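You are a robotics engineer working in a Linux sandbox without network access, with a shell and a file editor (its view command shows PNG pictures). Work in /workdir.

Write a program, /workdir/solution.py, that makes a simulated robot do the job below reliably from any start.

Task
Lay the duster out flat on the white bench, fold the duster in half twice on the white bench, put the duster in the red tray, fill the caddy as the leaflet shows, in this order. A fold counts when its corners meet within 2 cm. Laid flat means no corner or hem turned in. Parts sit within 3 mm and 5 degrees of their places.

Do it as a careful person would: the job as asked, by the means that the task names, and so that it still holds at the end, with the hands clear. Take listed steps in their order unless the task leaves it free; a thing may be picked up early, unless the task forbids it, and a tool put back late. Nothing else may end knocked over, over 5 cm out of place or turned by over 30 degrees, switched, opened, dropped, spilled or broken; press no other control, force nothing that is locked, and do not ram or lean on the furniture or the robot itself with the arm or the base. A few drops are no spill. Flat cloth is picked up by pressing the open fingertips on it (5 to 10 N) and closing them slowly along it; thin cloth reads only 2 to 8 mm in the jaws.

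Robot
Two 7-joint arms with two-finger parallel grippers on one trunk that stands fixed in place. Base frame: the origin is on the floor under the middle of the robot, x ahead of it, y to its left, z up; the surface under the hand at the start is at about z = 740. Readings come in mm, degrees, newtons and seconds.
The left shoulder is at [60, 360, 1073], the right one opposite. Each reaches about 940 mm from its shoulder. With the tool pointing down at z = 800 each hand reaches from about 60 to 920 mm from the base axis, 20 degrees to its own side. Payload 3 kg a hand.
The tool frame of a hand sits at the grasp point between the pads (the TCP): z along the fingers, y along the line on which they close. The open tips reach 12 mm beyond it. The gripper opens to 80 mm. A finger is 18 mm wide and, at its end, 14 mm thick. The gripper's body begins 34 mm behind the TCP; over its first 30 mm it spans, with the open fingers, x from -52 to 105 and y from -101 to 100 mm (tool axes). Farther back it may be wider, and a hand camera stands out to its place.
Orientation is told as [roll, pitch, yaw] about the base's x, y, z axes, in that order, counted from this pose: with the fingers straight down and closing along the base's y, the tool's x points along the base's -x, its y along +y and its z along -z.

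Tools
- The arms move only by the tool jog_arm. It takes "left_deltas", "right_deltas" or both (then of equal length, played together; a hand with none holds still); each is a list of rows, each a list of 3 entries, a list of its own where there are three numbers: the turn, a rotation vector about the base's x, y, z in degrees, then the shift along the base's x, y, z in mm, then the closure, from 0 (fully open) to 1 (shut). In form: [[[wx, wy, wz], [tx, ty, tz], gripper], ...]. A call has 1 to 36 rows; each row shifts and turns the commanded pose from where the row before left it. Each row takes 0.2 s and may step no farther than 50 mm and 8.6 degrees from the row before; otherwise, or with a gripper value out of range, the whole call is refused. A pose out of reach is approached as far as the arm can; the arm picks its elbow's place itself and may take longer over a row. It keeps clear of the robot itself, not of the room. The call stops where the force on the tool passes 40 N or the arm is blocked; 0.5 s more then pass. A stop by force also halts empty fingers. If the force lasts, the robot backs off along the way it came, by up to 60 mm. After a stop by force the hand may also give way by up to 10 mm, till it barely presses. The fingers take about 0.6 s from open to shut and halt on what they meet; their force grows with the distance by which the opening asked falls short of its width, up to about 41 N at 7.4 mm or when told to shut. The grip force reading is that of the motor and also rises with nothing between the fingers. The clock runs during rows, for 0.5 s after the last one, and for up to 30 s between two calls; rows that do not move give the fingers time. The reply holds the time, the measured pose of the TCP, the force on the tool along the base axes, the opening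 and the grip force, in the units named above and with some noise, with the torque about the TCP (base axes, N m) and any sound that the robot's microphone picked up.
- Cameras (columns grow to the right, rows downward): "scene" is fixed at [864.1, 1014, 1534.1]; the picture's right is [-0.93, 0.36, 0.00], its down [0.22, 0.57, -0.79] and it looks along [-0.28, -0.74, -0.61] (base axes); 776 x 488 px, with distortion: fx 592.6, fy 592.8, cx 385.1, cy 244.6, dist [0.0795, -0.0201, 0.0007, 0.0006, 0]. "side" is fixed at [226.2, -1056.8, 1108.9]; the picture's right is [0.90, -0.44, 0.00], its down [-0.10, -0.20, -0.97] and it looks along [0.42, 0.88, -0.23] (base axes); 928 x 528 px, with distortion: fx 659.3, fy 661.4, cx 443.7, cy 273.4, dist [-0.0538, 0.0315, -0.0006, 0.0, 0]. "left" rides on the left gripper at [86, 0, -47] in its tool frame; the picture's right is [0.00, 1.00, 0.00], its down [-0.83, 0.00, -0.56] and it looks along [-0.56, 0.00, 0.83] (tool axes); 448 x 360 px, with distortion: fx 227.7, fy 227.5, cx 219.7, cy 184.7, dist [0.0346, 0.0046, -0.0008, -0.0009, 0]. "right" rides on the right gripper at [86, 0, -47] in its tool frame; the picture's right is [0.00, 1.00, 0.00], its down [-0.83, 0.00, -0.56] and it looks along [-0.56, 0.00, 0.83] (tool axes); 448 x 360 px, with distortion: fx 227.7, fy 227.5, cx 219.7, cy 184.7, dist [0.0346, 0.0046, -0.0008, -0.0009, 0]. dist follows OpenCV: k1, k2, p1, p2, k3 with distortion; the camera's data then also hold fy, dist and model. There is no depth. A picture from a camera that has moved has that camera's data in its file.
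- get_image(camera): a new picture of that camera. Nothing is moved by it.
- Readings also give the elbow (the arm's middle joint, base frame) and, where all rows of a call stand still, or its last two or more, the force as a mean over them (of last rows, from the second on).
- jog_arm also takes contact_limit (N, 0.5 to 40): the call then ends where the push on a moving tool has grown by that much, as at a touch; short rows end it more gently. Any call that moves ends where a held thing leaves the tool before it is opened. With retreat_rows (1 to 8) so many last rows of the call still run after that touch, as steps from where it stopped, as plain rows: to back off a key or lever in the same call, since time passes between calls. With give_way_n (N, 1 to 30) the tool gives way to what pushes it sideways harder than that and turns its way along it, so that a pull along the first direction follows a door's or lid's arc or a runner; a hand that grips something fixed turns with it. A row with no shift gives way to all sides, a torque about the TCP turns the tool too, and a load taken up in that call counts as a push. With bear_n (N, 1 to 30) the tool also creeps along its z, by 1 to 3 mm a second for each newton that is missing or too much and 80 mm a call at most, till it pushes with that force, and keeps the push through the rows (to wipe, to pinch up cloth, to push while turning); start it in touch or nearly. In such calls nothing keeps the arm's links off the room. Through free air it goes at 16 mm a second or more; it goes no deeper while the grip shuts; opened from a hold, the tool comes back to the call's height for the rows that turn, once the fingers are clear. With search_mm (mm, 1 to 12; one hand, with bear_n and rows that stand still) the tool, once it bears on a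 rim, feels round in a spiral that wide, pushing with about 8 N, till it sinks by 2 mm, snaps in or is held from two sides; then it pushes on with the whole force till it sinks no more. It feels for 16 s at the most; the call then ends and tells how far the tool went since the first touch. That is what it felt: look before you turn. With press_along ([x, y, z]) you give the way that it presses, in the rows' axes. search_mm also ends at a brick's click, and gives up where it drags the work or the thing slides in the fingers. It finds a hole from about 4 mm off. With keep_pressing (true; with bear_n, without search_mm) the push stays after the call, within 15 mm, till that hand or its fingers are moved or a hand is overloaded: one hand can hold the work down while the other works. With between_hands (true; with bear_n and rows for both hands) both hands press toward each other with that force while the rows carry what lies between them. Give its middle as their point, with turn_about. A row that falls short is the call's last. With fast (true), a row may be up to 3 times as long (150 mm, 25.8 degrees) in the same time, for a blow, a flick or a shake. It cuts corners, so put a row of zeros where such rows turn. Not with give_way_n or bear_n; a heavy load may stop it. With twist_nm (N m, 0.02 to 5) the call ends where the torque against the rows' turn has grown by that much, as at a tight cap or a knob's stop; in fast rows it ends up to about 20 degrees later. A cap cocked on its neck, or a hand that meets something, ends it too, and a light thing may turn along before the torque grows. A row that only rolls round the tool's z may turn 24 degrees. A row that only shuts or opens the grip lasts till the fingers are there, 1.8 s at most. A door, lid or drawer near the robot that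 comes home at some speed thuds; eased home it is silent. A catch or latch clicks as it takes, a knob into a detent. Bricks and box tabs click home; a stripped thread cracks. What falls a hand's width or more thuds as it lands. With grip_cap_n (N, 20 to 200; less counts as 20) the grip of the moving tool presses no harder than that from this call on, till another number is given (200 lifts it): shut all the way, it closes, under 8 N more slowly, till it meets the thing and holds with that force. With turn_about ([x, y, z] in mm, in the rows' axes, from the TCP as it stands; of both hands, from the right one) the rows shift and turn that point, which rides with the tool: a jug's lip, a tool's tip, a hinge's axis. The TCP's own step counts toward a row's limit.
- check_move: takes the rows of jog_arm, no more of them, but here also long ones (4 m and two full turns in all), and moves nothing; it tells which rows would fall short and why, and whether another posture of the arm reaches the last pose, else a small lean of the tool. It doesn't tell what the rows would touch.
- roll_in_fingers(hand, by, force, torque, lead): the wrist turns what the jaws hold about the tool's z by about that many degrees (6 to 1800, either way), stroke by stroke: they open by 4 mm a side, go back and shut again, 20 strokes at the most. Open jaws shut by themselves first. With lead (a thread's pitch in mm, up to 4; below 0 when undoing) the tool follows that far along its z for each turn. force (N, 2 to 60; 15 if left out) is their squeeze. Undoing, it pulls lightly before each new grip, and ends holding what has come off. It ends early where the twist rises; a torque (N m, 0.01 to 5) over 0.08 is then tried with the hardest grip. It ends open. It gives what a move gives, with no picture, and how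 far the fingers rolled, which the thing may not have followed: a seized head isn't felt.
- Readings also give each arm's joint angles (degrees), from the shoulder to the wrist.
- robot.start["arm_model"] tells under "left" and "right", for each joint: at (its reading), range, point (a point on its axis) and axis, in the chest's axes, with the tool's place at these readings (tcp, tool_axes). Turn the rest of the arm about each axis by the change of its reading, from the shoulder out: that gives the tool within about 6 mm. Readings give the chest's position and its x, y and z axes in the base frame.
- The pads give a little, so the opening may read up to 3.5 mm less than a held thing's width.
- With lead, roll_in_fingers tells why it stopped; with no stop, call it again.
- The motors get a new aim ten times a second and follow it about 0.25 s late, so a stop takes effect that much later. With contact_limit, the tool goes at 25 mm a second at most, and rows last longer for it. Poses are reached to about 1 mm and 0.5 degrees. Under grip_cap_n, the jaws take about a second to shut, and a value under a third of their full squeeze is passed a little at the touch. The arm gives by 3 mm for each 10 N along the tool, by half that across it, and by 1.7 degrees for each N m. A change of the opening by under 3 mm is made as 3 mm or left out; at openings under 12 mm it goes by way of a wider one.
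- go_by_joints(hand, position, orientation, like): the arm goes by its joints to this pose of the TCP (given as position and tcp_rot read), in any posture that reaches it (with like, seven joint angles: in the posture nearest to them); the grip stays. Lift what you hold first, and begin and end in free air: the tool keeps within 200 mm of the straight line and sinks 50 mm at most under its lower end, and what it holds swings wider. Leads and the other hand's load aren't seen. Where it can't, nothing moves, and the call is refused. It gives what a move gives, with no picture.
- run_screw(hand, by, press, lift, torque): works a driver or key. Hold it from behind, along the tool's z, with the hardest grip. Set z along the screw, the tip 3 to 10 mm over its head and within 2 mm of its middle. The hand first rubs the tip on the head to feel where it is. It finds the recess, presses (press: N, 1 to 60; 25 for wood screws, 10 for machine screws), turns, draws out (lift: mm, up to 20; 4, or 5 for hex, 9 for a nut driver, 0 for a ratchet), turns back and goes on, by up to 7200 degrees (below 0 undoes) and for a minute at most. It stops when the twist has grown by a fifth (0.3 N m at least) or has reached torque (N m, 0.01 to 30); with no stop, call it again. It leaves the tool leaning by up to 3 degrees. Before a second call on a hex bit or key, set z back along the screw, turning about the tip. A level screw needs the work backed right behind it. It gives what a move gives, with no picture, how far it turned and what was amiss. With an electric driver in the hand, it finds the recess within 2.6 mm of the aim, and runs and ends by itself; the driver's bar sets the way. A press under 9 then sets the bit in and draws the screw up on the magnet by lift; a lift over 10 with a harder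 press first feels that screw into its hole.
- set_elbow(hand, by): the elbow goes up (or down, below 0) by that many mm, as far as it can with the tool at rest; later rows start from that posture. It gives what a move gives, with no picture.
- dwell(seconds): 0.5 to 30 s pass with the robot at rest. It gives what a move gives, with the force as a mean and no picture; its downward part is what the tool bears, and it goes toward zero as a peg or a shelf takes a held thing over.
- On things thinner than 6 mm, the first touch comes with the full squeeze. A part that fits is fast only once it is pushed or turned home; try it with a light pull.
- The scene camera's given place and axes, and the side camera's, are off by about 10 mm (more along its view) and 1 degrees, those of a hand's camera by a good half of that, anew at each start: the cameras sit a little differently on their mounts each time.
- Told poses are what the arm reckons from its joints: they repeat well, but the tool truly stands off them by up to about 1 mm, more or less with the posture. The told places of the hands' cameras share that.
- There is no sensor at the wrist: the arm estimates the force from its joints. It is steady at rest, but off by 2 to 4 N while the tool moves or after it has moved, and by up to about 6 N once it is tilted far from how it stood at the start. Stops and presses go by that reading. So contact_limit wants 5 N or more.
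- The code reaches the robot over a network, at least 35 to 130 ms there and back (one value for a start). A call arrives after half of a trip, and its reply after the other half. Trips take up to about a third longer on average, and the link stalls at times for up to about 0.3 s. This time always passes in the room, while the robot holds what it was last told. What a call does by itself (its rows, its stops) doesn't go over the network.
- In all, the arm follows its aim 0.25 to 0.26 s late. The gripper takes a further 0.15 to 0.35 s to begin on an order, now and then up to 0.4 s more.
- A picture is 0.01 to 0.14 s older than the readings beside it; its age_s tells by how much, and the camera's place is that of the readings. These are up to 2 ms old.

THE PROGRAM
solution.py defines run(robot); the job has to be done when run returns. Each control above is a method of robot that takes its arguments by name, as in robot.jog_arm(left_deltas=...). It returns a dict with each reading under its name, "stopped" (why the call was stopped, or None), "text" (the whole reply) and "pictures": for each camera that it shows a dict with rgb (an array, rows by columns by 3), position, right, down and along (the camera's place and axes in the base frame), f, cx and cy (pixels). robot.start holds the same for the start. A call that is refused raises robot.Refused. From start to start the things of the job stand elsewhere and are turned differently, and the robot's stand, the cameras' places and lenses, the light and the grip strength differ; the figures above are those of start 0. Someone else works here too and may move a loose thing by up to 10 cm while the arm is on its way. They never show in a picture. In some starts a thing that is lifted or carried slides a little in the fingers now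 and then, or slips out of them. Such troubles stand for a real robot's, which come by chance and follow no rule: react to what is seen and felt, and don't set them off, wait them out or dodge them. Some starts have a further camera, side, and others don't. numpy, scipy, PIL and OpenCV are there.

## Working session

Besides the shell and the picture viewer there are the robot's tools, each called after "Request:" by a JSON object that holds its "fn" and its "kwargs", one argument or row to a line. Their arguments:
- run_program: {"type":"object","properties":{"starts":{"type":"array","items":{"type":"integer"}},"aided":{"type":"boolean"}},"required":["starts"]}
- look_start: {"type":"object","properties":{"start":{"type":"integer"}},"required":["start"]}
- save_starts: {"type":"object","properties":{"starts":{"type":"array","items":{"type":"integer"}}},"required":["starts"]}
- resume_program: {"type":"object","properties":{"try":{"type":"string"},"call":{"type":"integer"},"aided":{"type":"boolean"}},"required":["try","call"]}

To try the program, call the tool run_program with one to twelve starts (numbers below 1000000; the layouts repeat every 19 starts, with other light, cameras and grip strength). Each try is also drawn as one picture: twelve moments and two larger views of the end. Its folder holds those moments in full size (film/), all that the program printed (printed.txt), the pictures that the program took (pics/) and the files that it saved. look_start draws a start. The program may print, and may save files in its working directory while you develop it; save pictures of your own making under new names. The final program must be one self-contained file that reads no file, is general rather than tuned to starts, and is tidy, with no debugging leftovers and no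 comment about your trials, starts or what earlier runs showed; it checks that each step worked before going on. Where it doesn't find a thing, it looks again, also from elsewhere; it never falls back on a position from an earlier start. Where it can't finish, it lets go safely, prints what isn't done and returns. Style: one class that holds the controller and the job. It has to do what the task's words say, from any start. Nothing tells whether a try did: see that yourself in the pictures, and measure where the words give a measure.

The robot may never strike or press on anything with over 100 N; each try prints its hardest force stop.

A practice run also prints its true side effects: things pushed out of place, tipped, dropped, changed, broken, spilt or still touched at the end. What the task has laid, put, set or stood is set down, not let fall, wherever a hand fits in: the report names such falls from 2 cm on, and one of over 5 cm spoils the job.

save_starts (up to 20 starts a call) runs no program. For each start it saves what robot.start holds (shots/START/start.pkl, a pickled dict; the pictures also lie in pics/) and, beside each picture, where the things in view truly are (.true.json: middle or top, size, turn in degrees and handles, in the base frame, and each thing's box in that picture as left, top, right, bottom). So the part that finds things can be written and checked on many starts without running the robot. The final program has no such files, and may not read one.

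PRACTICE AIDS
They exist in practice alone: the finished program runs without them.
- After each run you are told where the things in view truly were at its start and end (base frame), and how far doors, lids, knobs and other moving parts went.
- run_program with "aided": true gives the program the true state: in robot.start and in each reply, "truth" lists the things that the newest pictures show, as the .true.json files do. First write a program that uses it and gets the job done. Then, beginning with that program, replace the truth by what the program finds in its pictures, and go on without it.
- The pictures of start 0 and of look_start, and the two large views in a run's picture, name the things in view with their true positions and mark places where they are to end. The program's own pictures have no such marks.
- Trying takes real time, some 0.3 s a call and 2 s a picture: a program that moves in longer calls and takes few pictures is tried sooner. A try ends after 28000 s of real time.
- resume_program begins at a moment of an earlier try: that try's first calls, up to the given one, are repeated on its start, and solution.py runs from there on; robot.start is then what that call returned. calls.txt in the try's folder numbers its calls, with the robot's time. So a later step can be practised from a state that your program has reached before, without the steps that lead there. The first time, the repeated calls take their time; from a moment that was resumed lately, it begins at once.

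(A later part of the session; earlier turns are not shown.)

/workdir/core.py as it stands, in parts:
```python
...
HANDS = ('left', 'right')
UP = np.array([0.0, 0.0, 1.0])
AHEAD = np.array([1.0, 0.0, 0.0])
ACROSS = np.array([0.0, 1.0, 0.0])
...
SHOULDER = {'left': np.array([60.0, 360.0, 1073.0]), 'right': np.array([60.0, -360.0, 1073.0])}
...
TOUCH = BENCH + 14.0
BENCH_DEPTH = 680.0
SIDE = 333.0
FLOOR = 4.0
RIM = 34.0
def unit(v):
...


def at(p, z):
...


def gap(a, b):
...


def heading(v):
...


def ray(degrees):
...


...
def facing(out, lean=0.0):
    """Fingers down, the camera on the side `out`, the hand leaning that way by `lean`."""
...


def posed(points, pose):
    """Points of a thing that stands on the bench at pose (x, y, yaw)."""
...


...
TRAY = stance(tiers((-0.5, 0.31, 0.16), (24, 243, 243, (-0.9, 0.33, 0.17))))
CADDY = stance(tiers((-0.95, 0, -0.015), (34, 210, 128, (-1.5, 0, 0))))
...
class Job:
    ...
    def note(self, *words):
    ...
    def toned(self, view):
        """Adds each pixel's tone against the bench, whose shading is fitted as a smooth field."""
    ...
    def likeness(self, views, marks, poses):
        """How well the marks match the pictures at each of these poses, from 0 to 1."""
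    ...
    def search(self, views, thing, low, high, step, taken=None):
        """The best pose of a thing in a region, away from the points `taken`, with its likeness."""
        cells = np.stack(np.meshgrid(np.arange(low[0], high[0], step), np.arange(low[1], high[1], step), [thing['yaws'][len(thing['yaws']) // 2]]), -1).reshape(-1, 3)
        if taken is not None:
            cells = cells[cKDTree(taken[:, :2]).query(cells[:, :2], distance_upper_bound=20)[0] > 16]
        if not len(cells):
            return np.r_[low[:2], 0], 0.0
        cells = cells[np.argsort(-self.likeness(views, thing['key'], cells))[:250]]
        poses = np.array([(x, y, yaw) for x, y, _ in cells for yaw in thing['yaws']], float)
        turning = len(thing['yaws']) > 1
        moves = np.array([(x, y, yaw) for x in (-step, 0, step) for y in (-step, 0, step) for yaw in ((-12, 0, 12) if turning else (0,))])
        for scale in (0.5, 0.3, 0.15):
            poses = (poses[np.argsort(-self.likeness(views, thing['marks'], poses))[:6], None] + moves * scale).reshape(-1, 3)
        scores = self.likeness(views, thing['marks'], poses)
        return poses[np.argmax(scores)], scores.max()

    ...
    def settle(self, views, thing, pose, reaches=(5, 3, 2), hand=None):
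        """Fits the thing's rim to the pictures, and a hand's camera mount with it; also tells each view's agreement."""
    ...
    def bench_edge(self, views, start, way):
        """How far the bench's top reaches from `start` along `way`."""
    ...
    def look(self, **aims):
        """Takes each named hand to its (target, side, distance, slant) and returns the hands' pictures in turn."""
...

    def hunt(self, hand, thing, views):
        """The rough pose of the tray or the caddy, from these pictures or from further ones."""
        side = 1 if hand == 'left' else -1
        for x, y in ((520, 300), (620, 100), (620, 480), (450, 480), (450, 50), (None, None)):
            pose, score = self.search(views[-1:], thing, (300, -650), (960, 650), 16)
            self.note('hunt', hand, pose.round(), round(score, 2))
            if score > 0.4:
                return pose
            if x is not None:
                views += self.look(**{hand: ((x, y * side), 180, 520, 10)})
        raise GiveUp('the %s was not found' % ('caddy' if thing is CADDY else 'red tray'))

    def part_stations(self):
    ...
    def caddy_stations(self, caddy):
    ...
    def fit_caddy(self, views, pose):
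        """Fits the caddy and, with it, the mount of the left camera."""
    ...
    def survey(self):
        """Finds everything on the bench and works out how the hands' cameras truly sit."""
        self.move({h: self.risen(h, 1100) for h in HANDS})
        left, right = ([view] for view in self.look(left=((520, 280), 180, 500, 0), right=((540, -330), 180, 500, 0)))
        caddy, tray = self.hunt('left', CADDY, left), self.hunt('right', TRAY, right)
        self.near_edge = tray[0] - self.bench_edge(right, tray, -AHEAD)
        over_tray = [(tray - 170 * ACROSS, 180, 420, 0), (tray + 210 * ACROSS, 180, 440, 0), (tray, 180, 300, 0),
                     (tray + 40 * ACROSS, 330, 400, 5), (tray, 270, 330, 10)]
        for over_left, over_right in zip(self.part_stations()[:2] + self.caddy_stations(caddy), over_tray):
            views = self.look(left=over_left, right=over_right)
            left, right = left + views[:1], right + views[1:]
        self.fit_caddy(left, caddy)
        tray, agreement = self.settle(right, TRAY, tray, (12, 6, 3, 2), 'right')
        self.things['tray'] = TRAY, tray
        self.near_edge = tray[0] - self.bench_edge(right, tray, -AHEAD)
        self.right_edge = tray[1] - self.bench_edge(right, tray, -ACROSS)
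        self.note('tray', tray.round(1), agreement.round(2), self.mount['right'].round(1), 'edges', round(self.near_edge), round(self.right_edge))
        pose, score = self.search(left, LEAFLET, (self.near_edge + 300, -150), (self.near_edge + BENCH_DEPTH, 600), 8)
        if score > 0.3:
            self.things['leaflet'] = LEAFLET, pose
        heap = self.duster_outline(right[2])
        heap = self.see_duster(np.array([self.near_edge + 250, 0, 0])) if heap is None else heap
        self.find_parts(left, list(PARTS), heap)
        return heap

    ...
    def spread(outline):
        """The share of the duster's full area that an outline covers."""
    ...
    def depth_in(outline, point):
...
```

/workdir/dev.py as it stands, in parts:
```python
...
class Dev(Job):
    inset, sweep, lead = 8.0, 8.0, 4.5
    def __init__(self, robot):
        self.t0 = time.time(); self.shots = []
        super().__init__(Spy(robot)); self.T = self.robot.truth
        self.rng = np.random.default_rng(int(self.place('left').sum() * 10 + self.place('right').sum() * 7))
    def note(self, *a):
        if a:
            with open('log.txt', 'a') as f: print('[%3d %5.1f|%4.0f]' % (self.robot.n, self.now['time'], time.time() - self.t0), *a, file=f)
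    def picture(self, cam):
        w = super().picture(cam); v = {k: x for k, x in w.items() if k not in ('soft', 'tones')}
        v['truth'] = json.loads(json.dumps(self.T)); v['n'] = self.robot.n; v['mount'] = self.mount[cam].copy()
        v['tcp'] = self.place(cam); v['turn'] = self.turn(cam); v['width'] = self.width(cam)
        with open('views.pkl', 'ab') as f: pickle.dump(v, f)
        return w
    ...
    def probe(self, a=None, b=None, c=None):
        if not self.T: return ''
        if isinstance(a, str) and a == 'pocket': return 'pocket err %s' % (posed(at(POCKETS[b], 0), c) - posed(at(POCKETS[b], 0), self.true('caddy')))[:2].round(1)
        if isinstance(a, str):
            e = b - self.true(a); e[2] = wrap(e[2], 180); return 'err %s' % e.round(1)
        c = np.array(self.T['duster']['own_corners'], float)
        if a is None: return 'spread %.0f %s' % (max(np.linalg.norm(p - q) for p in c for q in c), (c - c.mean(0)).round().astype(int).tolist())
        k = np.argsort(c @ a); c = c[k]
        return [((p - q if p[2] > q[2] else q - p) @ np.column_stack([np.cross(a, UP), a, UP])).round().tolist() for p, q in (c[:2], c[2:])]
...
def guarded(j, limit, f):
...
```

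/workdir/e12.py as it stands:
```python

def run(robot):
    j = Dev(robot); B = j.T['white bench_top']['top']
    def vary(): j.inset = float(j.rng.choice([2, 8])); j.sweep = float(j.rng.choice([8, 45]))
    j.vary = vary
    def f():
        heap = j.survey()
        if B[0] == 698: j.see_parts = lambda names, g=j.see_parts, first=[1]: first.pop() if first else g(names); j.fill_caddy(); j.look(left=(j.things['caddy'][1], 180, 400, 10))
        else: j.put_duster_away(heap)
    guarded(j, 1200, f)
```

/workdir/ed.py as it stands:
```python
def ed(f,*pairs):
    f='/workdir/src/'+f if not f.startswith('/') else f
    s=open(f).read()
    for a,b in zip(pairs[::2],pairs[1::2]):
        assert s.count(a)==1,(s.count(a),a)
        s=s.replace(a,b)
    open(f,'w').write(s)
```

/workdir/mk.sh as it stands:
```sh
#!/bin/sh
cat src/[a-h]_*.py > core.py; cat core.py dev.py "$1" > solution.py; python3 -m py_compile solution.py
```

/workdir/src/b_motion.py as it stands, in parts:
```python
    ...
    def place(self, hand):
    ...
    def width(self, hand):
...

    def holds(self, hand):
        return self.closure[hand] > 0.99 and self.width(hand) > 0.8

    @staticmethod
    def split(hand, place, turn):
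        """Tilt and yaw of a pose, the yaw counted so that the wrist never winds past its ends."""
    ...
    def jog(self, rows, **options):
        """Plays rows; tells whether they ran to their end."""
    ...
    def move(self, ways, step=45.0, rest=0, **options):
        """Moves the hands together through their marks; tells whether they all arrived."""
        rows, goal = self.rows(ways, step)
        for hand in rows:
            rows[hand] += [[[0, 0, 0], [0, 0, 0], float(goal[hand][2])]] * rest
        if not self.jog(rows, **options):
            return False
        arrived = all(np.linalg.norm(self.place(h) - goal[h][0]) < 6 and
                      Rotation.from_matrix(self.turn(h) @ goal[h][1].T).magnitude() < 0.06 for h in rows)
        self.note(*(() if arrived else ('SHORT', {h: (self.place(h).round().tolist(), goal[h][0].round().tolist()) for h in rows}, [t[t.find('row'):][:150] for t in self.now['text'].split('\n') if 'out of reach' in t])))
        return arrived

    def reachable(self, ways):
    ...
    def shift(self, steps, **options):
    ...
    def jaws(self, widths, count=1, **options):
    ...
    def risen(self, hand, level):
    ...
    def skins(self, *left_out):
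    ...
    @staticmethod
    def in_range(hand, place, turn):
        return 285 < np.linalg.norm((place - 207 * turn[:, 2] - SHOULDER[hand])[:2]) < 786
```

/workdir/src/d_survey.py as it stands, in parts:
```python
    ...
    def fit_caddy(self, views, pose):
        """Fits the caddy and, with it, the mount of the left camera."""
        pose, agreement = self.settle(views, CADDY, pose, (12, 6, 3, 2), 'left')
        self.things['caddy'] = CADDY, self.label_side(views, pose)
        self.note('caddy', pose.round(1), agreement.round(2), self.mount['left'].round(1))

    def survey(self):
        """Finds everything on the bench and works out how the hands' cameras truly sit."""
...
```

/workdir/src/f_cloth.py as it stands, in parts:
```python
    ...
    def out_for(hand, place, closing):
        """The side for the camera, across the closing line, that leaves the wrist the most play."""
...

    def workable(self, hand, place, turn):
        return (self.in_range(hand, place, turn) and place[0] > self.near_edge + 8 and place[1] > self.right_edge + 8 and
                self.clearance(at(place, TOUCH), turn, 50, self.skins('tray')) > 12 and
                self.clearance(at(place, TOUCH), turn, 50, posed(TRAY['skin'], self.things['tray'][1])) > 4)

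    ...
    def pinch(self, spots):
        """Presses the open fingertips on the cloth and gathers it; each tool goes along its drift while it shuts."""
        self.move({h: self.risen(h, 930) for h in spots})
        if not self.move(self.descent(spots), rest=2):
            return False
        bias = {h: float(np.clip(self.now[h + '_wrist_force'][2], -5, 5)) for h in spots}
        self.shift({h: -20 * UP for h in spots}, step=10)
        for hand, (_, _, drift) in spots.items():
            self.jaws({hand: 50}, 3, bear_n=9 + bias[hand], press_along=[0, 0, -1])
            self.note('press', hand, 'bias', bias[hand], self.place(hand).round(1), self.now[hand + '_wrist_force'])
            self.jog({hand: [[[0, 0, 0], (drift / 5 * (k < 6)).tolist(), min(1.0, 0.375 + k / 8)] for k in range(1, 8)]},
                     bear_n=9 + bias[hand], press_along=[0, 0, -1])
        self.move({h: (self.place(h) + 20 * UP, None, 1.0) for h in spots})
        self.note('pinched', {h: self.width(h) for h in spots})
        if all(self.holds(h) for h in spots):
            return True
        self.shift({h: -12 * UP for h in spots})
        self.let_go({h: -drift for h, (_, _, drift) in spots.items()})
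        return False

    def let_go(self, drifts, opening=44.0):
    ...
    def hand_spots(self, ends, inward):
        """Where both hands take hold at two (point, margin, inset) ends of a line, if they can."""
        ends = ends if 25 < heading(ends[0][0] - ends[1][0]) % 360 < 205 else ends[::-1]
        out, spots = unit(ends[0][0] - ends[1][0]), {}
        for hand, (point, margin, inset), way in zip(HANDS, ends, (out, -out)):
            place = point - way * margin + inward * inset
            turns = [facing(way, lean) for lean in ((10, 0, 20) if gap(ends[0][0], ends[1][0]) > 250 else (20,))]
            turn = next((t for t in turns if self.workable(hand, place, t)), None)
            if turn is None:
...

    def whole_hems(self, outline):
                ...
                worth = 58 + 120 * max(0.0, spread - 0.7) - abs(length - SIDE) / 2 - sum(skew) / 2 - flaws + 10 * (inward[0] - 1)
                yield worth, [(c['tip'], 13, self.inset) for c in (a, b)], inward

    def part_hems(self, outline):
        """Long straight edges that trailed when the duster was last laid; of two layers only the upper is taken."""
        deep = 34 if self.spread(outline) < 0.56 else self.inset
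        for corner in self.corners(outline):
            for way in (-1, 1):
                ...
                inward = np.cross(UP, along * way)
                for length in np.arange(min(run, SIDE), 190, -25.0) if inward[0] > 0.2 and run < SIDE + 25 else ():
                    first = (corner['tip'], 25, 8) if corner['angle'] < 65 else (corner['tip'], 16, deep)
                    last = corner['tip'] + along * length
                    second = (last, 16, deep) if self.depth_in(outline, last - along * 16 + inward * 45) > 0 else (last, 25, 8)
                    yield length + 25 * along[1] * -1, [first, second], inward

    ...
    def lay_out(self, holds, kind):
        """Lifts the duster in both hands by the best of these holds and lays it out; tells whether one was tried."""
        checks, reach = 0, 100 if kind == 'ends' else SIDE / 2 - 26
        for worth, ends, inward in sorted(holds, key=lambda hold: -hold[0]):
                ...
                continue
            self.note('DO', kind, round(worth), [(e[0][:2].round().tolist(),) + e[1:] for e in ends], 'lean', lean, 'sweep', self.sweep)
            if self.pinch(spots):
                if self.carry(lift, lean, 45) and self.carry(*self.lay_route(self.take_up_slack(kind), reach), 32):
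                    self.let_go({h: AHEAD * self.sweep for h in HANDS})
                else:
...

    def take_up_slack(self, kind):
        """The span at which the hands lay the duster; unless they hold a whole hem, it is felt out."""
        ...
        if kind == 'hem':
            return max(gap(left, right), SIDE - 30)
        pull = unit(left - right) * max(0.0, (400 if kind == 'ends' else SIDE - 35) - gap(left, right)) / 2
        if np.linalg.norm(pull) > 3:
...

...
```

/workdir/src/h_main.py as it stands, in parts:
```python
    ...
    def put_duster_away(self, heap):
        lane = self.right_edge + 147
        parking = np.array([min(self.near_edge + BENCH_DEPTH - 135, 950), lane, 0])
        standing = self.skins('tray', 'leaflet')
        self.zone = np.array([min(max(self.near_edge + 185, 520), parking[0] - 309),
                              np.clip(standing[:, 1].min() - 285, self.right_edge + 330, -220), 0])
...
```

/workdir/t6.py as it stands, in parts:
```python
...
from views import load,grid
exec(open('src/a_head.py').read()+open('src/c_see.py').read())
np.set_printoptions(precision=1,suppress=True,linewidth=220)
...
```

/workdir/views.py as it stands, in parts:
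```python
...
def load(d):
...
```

View /workdir/v/a.png

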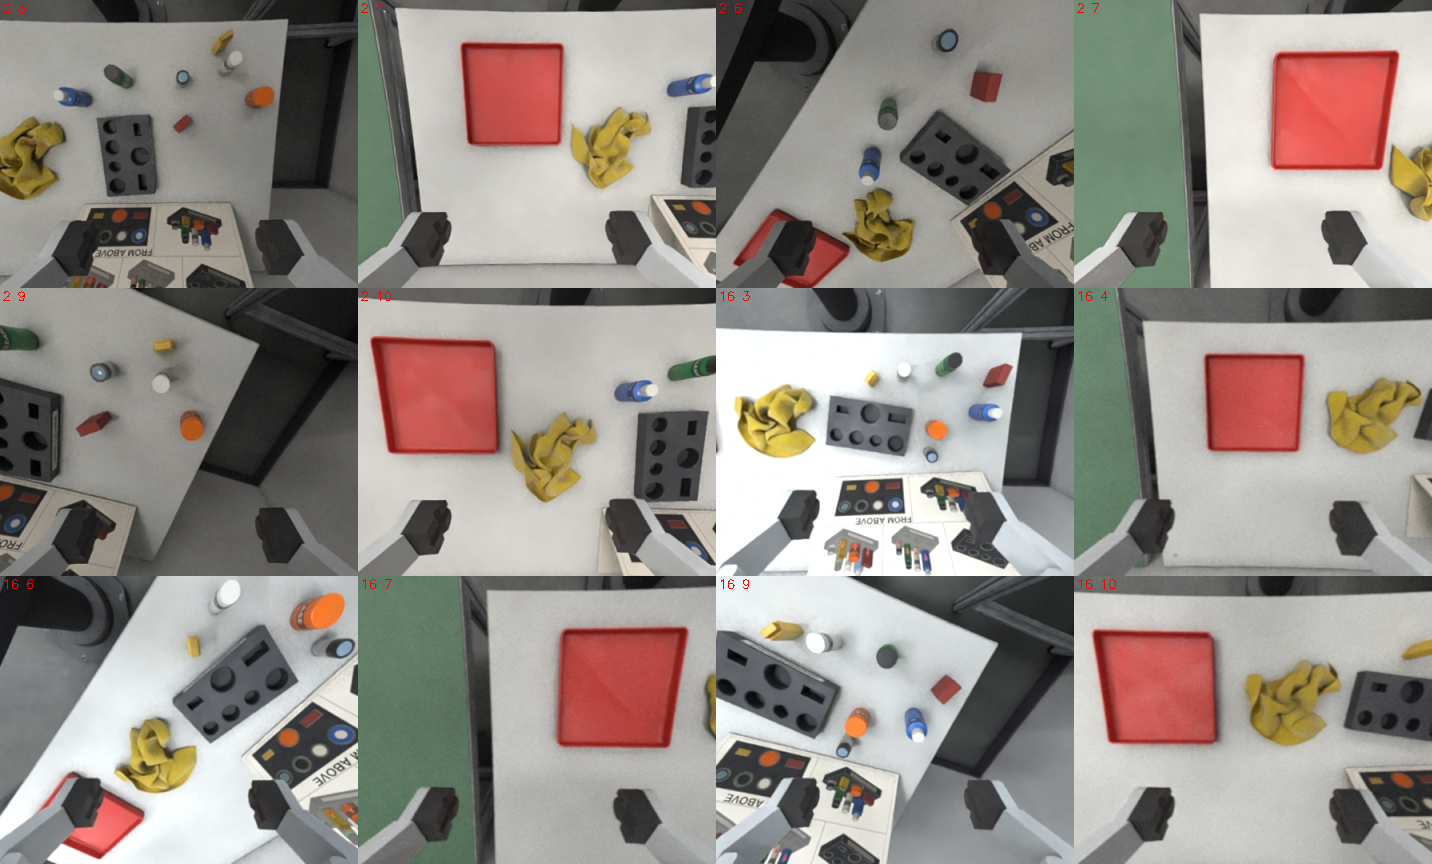

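```bash
cd /workdir
python3 - <<'E'
from ed import ed
ed('c_see.py', "cells = cells[np.argsort(-self.likeness(views, thing['key'], cells))[:250]]", "cells = cells[np.argsort(-self.likeness(views, thing['key'], cells))[:250 if step < 10 else 700]]")
ed('d_survey.py', """        side = 1 if hand == 'left' else -1
        for x, y in ((520, 300), (620, 100), (620, 480), (450, 480), (450, 50), (None, None)):
            pose, score = self.search(views[-1:], thing, (300, -650), (960, 650), 16)
            self.note('hunt', hand, pose.round(), round(score, 2))
            if score > 0.4:
                return pose
            if x is not None:
                views += self.look(**{hand: ((x, y * side), 180, 520, 10)})
""", """        side, latest = 1 if hand == 'left' else -1, views
        for x, y in ((520, 300), (620, 100), (620, 480), (450, 480), (450, 50), (None, None)):
            pose, score = self.search(latest, thing, *self.bench_area(60), 16)
            self.note('hunt', hand, pose.round(), round(score, 2))
            if score > 0.38:
                return pose
            if x is not None:
                latest = [self.look(**{hand: ((x, y * side), out, 520, 10)})[0] for out in (180, 180 - 60 * side)]
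                views += latest
""", """    def hunt(self""", """    def bench_area(self, margin):
        \"\"\"The lowest and highest x and y on the bench, less a margin; generous while its edges aren't known.\"\"\"
        if self.right_edge is None:
            return (300, -650), (960, 650)
        low = np.array([self.near_edge, self.right_edge])
        return low + margin, low + (BENCH_DEPTH - margin, BENCH_WIDTH - margin)

    def hunt(self""", """        caddy, tray = self.hunt('left', CADDY, left), self.hunt('right', TRAY, right)
        self.near_edge = tray[0] - self.bench_edge(right, tray, -AHEAD)
        over_tray = [(tray - 170 * ACROSS, 180, 420, 0), (tray + 210 * ACROSS, 180, 440, 0), (tray, 180, 300, 0),
                     (tray + 40 * ACROSS, 330, 400, 5), (tray, 270, 330, 10)]
        for over_left, over_right in zip(self.part_stations()[:2] + self.caddy_stations(caddy), over_tray):
            views = self.look(left=over_left, right=over_right)
            left, right = left + views[:1], right + views[1:]
        self.fit_caddy(left, caddy)
        tray, agreement = self.settle(right, TRAY, tray, (12, 6, 3, 2), 'right')
        self.things['tray'] = TRAY, tray
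        self.near_edge = tray[0] - self.bench_edge(right, tray, -AHEAD)
        self.right_edge = tray[1] - self.bench_edge(right, tray, -ACROSS)
""", """        tray = self.hunt('right', TRAY, right)

        def look_on(*stations):
            for pair in zip(*stations):
                for views, view in zip((left, right), self.look(**dict(zip(HANDS, pair)))):
                    views.append(view)

        self.near_edge = tray[0] - self.bench_edge(right, tray, -AHEAD)
        look_on(self.part_stations(), [(tray - 170 * ACROSS, 180, 420, 0), (tray + 210 * ACROSS, 180, 440, 0)])
        self.right_edge = tray[1] - self.bench_edge(right, tray, -ACROSS)
        caddy = self.hunt('left', CADDY, left)
        look_on(self.caddy_stations(caddy), [(tray, 180, 300, 0), (tray + 40 * ACROSS, 330, 400, 5), (tray, 270, 330, 10)])
        self.fit_caddy(left, caddy)
        tray, agreement = self.settle(right, TRAY, tray, (12, 6, 3, 2), 'right')
        self.things['tray'] = TRAY, tray
        self.near_edge = tray[0] - self.bench_edge(right, tray, -AHEAD)
        self.right_edge = tray[1] - self.bench_edge(right, tray, -ACROSS)
""")
ed('a_head.py', "BENCH_DEPTH = 680.0\n", "BENCH_DEPTH = 680.0\nBENCH_WIDTH = 1180.0\n")
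E
./mk.sh e12.py; cat > t9.py <<'E'
import glob,time,numpy as np
from views import load
exec(open('core.py').read())
for d in sorted(glob.glob('runs/015_*')):
    V=[v for v in load(d) if v['camera']=='left'][:6]
    J=Job.__new__(Job); J.mount={'left':np.zeros(6)}
    T=V[-1]['truth']; B=T['white bench_top']['top']; J.near_edge=B[0]-340; J.right_edge=B[1]-590
    V=[J.toned(v) for v in V]; t=time.time()
    c=T['cleaning caddy']
    out=[]
    for vs in (V[:1],V[:3],V):
        p,s=J.search(vs,CADDY,*J.bench_area(60),16); out.append('%s %.2f'%((p-np.r_[c['centre'][:2],c['yaw']]).round(),s))
    print(d,out,round(time.time()-t,1))
E
python3 t9.py
```

```text
runs/015_start0 ['[  1.  12. 178.] 0.71', '[  1.   4. 180.] 0.55', '[  1.   4. 180.] 0.52'] 1.0
runs/015_start1 ['[ 3. -2.  3.] 0.72', '[ 1. -4.  0.] 0.65', '[ 1. -1. -1.] 0.61'] 0.8
runs/015_start10 ['[-12.   1.   2.] 0.70', '[13. 18. -1.] 0.63', '[-2.  3. -0.] 0.66'] 0.9
runs/015_start12 ['[ -4.  -0. 176.] 0.68', '[ -7.   1. 179.] 0.61', '[ -4.   1. 180.] 0.62'] 0.8
runs/015_start14 ['[ 0.  9. -3.] 0.66', '[ 0.  9. -1.] 0.61', '[-2.  5. -1.] 0.56'] 0.8
runs/015_start16 ['[ -4.   6. 179.] 0.59', '[ -1.   8. 179.] 0.64', '[ -0.   8. 179.] 0.57'] 0.8
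runs/015_start17 ['[  5.   0. 179.] 0.68', '[ -0.   3. 179.] 0.63', '[ -0.   3. 179.] 0.61'] 0.8
runs/015_start2 ['[ 95.   9. 179.] 0.70', '[  0.   4. 181.] 0.68', '[ -1.   3. 181.] 0.65'] 0.8
runs/015_start3 ['[-14.   5. 180.] 0.72', '[ -9.   3. 181.] 0.68', '[ -2.   0. 181.] 0.64'] 0.8
runs/015_start5 ['[-9.  9. -1.] 0.70', '[-6.  8.  2.] 0.70', '[-2.  1. -0.] 0.59'] 0.9
runs/015_start8 ['[-0. -0.  2.] 0.67', '[-3.  3.  2.] 0.63', '[3. 4. 0.] 0.54'] 0.9
runs/015_start9 ['[-3.  6.  0.] 0.64', '[-5.  4.  0.] 0.67', '[-2.  3.  0.] 0.64'] 0.9
```

```bash
cd /workdir; python3 - <<'E'
from ed import ed
ed('d_survey.py', """        pose, agreement = self.settle(views, CADDY, pose, (12, 6, 3, 2), 'left')
""", """        pose = self.search(views, CADDY, pose - 40, pose + 41, 10)[0]
        pose, agreement = self.settle(views, CADDY, pose, (12, 6, 3, 2), 'left')
""")
ed('b_motion.py', "goal[h][0]) < 6 and", "goal[h][0]) < 9 and",
"""    def in_range(hand, place, turn):
        return 285 <""", """    def in_range(hand, place, turn):
        return 260 <""",
"""    def holds(self""", """    def load(self, hand):
        return float(self.now[hand + '_wrist_force'][2])

    def holds(self""")
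ed('f_cloth.py', """        bias = {h: float(np.clip(self.now[h + '_wrist_force'][2], -5, 5)) for h in spots}
        self.shift({h: -20 * UP for h in spots}, step=10)
        for hand, (_, _, drift) in spots.items():
            self.jaws({hand: 50}, 3, bear_n=9 + bias[hand], press_along=[0, 0, -1])
            self.note('press', hand, 'bias', bias[hand], self.place(hand).round(1), self.now[hand + '_wrist_force'])
            self.jog({hand: [[[0, 0, 0], (drift / 5 * (k < 6)).tolist(), min(1.0, 0.375 + k / 8)] for k in range(1, 8)]},
                     bear_n=9 + bias[hand], press_along=[0, 0, -1])
        self.move(""", """        wanted = {h: np.clip(self.load(h), -5, 5) + self.push for h in spots}
        self.move({h: [(at(place, TOUCH + 7),), (at(place, TOUCH + 3),), (at(place, TOUCH),)] for h, (place, _, _) in spots.items()}, 9, rest=2)
        for _ in range(4):
            self.note('press', {h: (self.place(h)[2], round(self.load(h) - wanted[h], 1)) for h in spots})
            if all(abs(self.load(h) - wanted[h]) < 2 for h in spots):
                break
            self.shift({h: UP * np.clip(0.28 * (self.load(h) - wanted[h]), -3, 4) for h in spots}, rest=2)
        self.jog({h: [[[0, 0, 0], (drift / 6 * (k < 7)).tolist(), min(1.0, 0.375 + k / 9.6)] for k in range(1, 10)]
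                  for h, (_, _, drift) in spots.items()})
        self.note('closed', {h: (self.place(h)[2], round(self.load(h) - wanted[h], 1)) for h in spots})
        self.move(""",
"""    @staticmethod
    def line(left""", """    def smooth_off(self, styles):
        \"\"\"Opens the jaws a little and strokes the cloth that they held out flat.\"\"\"
        ways = {}
        for hand, (opening, hover, stroke) in styles.items():
            here, level = self.place(hand), TOUCH + hover + 9 * np.linalg.norm(self.turn(hand)[:2, 2])
            start = here + unit(stroke) * opening / 2
            ways[hand] = [(here + unit(stroke) * opening / 4, None, 1 - opening / 160), (start, None, 1 - opening / 80), (start,), (at(start, level),),
                          (at(start + stroke, level),)]
        self.move(ways, 8)
        self.shift({h: 70 * UP for h in styles})

    def wipe(self, tip, outward, hover):
        \"\"\"Strokes a turned-up corner out with the shut fingertips, just clear of the bench.\"\"\"
        start, end = tip - outward * 55, tip + outward * 4
        for hand in sorted(HANDS, key=lambda h: gap(tip, SHOULDER[h]) + 150 * (h == 'left')):
            turn = facing(self.out_for(hand, tip, np.cross(UP, outward)))
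            down = [(at(start, 930), turn, 1.0), (at(start, TOUCH + 20),)]
            if self.workable(hand, start, turn, 0) and self.workable(hand, end, turn, 0) and self.reachable({hand: down + [(at(end, TOUCH),)]}):
                self.move({hand: [self.risen(hand, 930)] + down})
                self.move({hand: [(at(start, TOUCH + hover),), (at(end, TOUCH + hover),)]}, 8)
                self.note('wiped', hand, tip.round(), hover, self.place(hand), self.now[hand + '_wrist_force'])
                self.shift({hand: 70 * UP})
                return True
        return False

    @staticmethod
    def line(left""",
"""    def workable(self, hand, place, turn):""", """    def workable(self, hand, place, turn, opening=50):""",
"turn, 50, self.skins('tray'))", "turn, opening, self.skins('tray'))",
"turn, 50, posed(TRAY", "turn, opening, posed(TRAY",
"yield worth, [(c['tip'], 13, self.inset) for c in (a, b)], inward", "yield worth, [(c['tip'],) + hold for c, hold in zip((a, b), self.hem_holds)], inward",
"""        deep = 34 if self.spread(outline) < 0.56 else self.inset
""", """        deep = self.deep if self.spread(outline) < 0.56 else (16, 8)
""",
"else (corner['tip'], 16, deep)", "else (corner['tip'],) + deep",
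"second = (last, 16, deep) if self.depth_in(outline, last - along * 16 + inward * 45) > 0 else (last, 25, 8)",
"second = (last,) + deep if self.depth_in(outline, last - along * deep[0] + inward * (deep[1] + 25)) > 0 else (last, 25, 8)",
"for length in np.arange(min(run, SIDE), 190, -25.0)", "for length in np.arange(min(run, SIDE), 175 + deep[0], -25.0)",
"for lean in ((10, 0, 20) if gap(ends[0][0], ends[1][0]) > 250 else (20,))]", "for lean in ((10, 0, 20) if gap(ends[0][0], ends[1][0]) - ends[0][1] - ends[1][1] > 210 else (20,))]",
"'lean', lean, 'sweep', self.sweep)", "'lean', lean)",
"self.take_up_slack(kind), reach), 32):\n                    self.let_go({h: AHEAD * self.sweep for h in HANDS})", "self.take_up_slack(kind, ends), reach), 32):\n                    self.laid(kind, ends)\n                    self.smooth_off(self.styles)",
"def take_up_slack(self, kind):", "def take_up_slack(self, kind, ends):",
"return max(gap(left, right), SIDE - 30)", "return max(gap(left, right), SIDE - 5 - ends[0][1] - ends[1][1])",
"(400 if kind == 'ends' else SIDE - 35)", "(400 if kind == 'ends' else SIDE + 5 - ends[0][1] - ends[1][1])",
"100 if kind == 'ends' else SIDE / 2 - 26", "100 if kind == 'ends' else SIDE / 2 - 30",
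)
ed('h_main.py', "BENCH_DEPTH - 135, 950)", "BENCH_DEPTH - 120, 955)", "parking[0] - 309", "parking[0] - 318")
E
python3 - <<'E'
import re
s=open('/workdir/dev.py').read()
s=s.replace("    inset, sweep, lead = 8.0, 8.0, 4.5\n","    lead, push, deep, hem_holds = 4.5, 8.0, (50, 58), ((13, 8), (13, 8))\n    styles = {h: (44, 7, AHEAD * 10) for h in HANDS}\n    last = None\n    def laid(self, kind, ends): pass\n")
s=s.replace("v['tcp'] = self.place(cam);","v['last'] = self.last; v['tcp'] = self.place(cam);")
open('/workdir/dev.py','w').write(s)
E
cat > e13.py <<'E'

class Exp(Dev):
    def vary(j):
        r = j.rng
        j.push = float(r.choice([6, 9]))
        j.deep = [(50, 58), (50, 58), (60, 72), (16, 8)][r.integers(4)]
        j.hem_holds = tuple((float(r.choice([11, 18, 28])), float(r.choice([-6, 2, 10]))) for _ in range(2))
        j.styles = {h: (float(r.choice([14, 44])), float(r.choice([3, 8])), ray(s * r.choice([0, 30])) * float(r.choice([4, 30]))) for h, s in zip(HANDS, (1, -1))}
    def laid(j, kind, ends):
        ends = ends if 25 < heading(ends[0][0] - ends[1][0]) % 360 < 205 else ends[::-1]
        j.last = dict(kind=kind, push=j.push, holds={h: e[1:] for h, e in zip(HANDS, ends)}, styles=j.styles, width={h: j.width(h) for h in HANDS}, at={h: j.place(h) for h in HANDS})
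    def sheet(j, outline, length, *a):
        box = super().sheet(outline, length, *a)
        if a[0] != SIDE: return box
        C = np.array(j.T['duster']['own_corners'], float); O = np.array(j.T['duster']['corners'], float); m = C.mean(0)
        bad = [(p, q) for p in C for q in [O[np.argmin(np.linalg.norm(O - p, axis=1))]] if p[0] > m[0] and p[2] > 747 and gap(p, q) < 45]
        if bad and not j.wiped and j.spread(outline) > 0.93:
            j.wiped = True
            p = bad[0][0]; hover = float(j.rng.choice([2, 4]))
            far = C[np.argmax(np.linalg.norm(C - p, axis=1))]; out = unit(at(p - far, 0)); tip = at(far, 0) + out * 470
            if j.wipe(tip, out, hover):
                j.last = dict(kind='wipe', hover=hover, p=p)
                raise Again()
        j.wiped = False
        return box if time.time() - j.t0 > 1750 else None
    def see_duster(j, *a, **k):
        o = super().see_duster(*a, **k); j.last = None
        return o
    def flatten(j, outline):
        while True:
            try: return super().flatten(outline)
            except Again: outline = j.see_duster(j.zone)
class Again(Exception): pass
def run(robot):
    j = Exp(robot); j.wiped = False
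    guarded(j, 2700, lambda: j.put_duster_away(j.survey()))
E
./mk.sh e13.py
```

```text
(no output)
```

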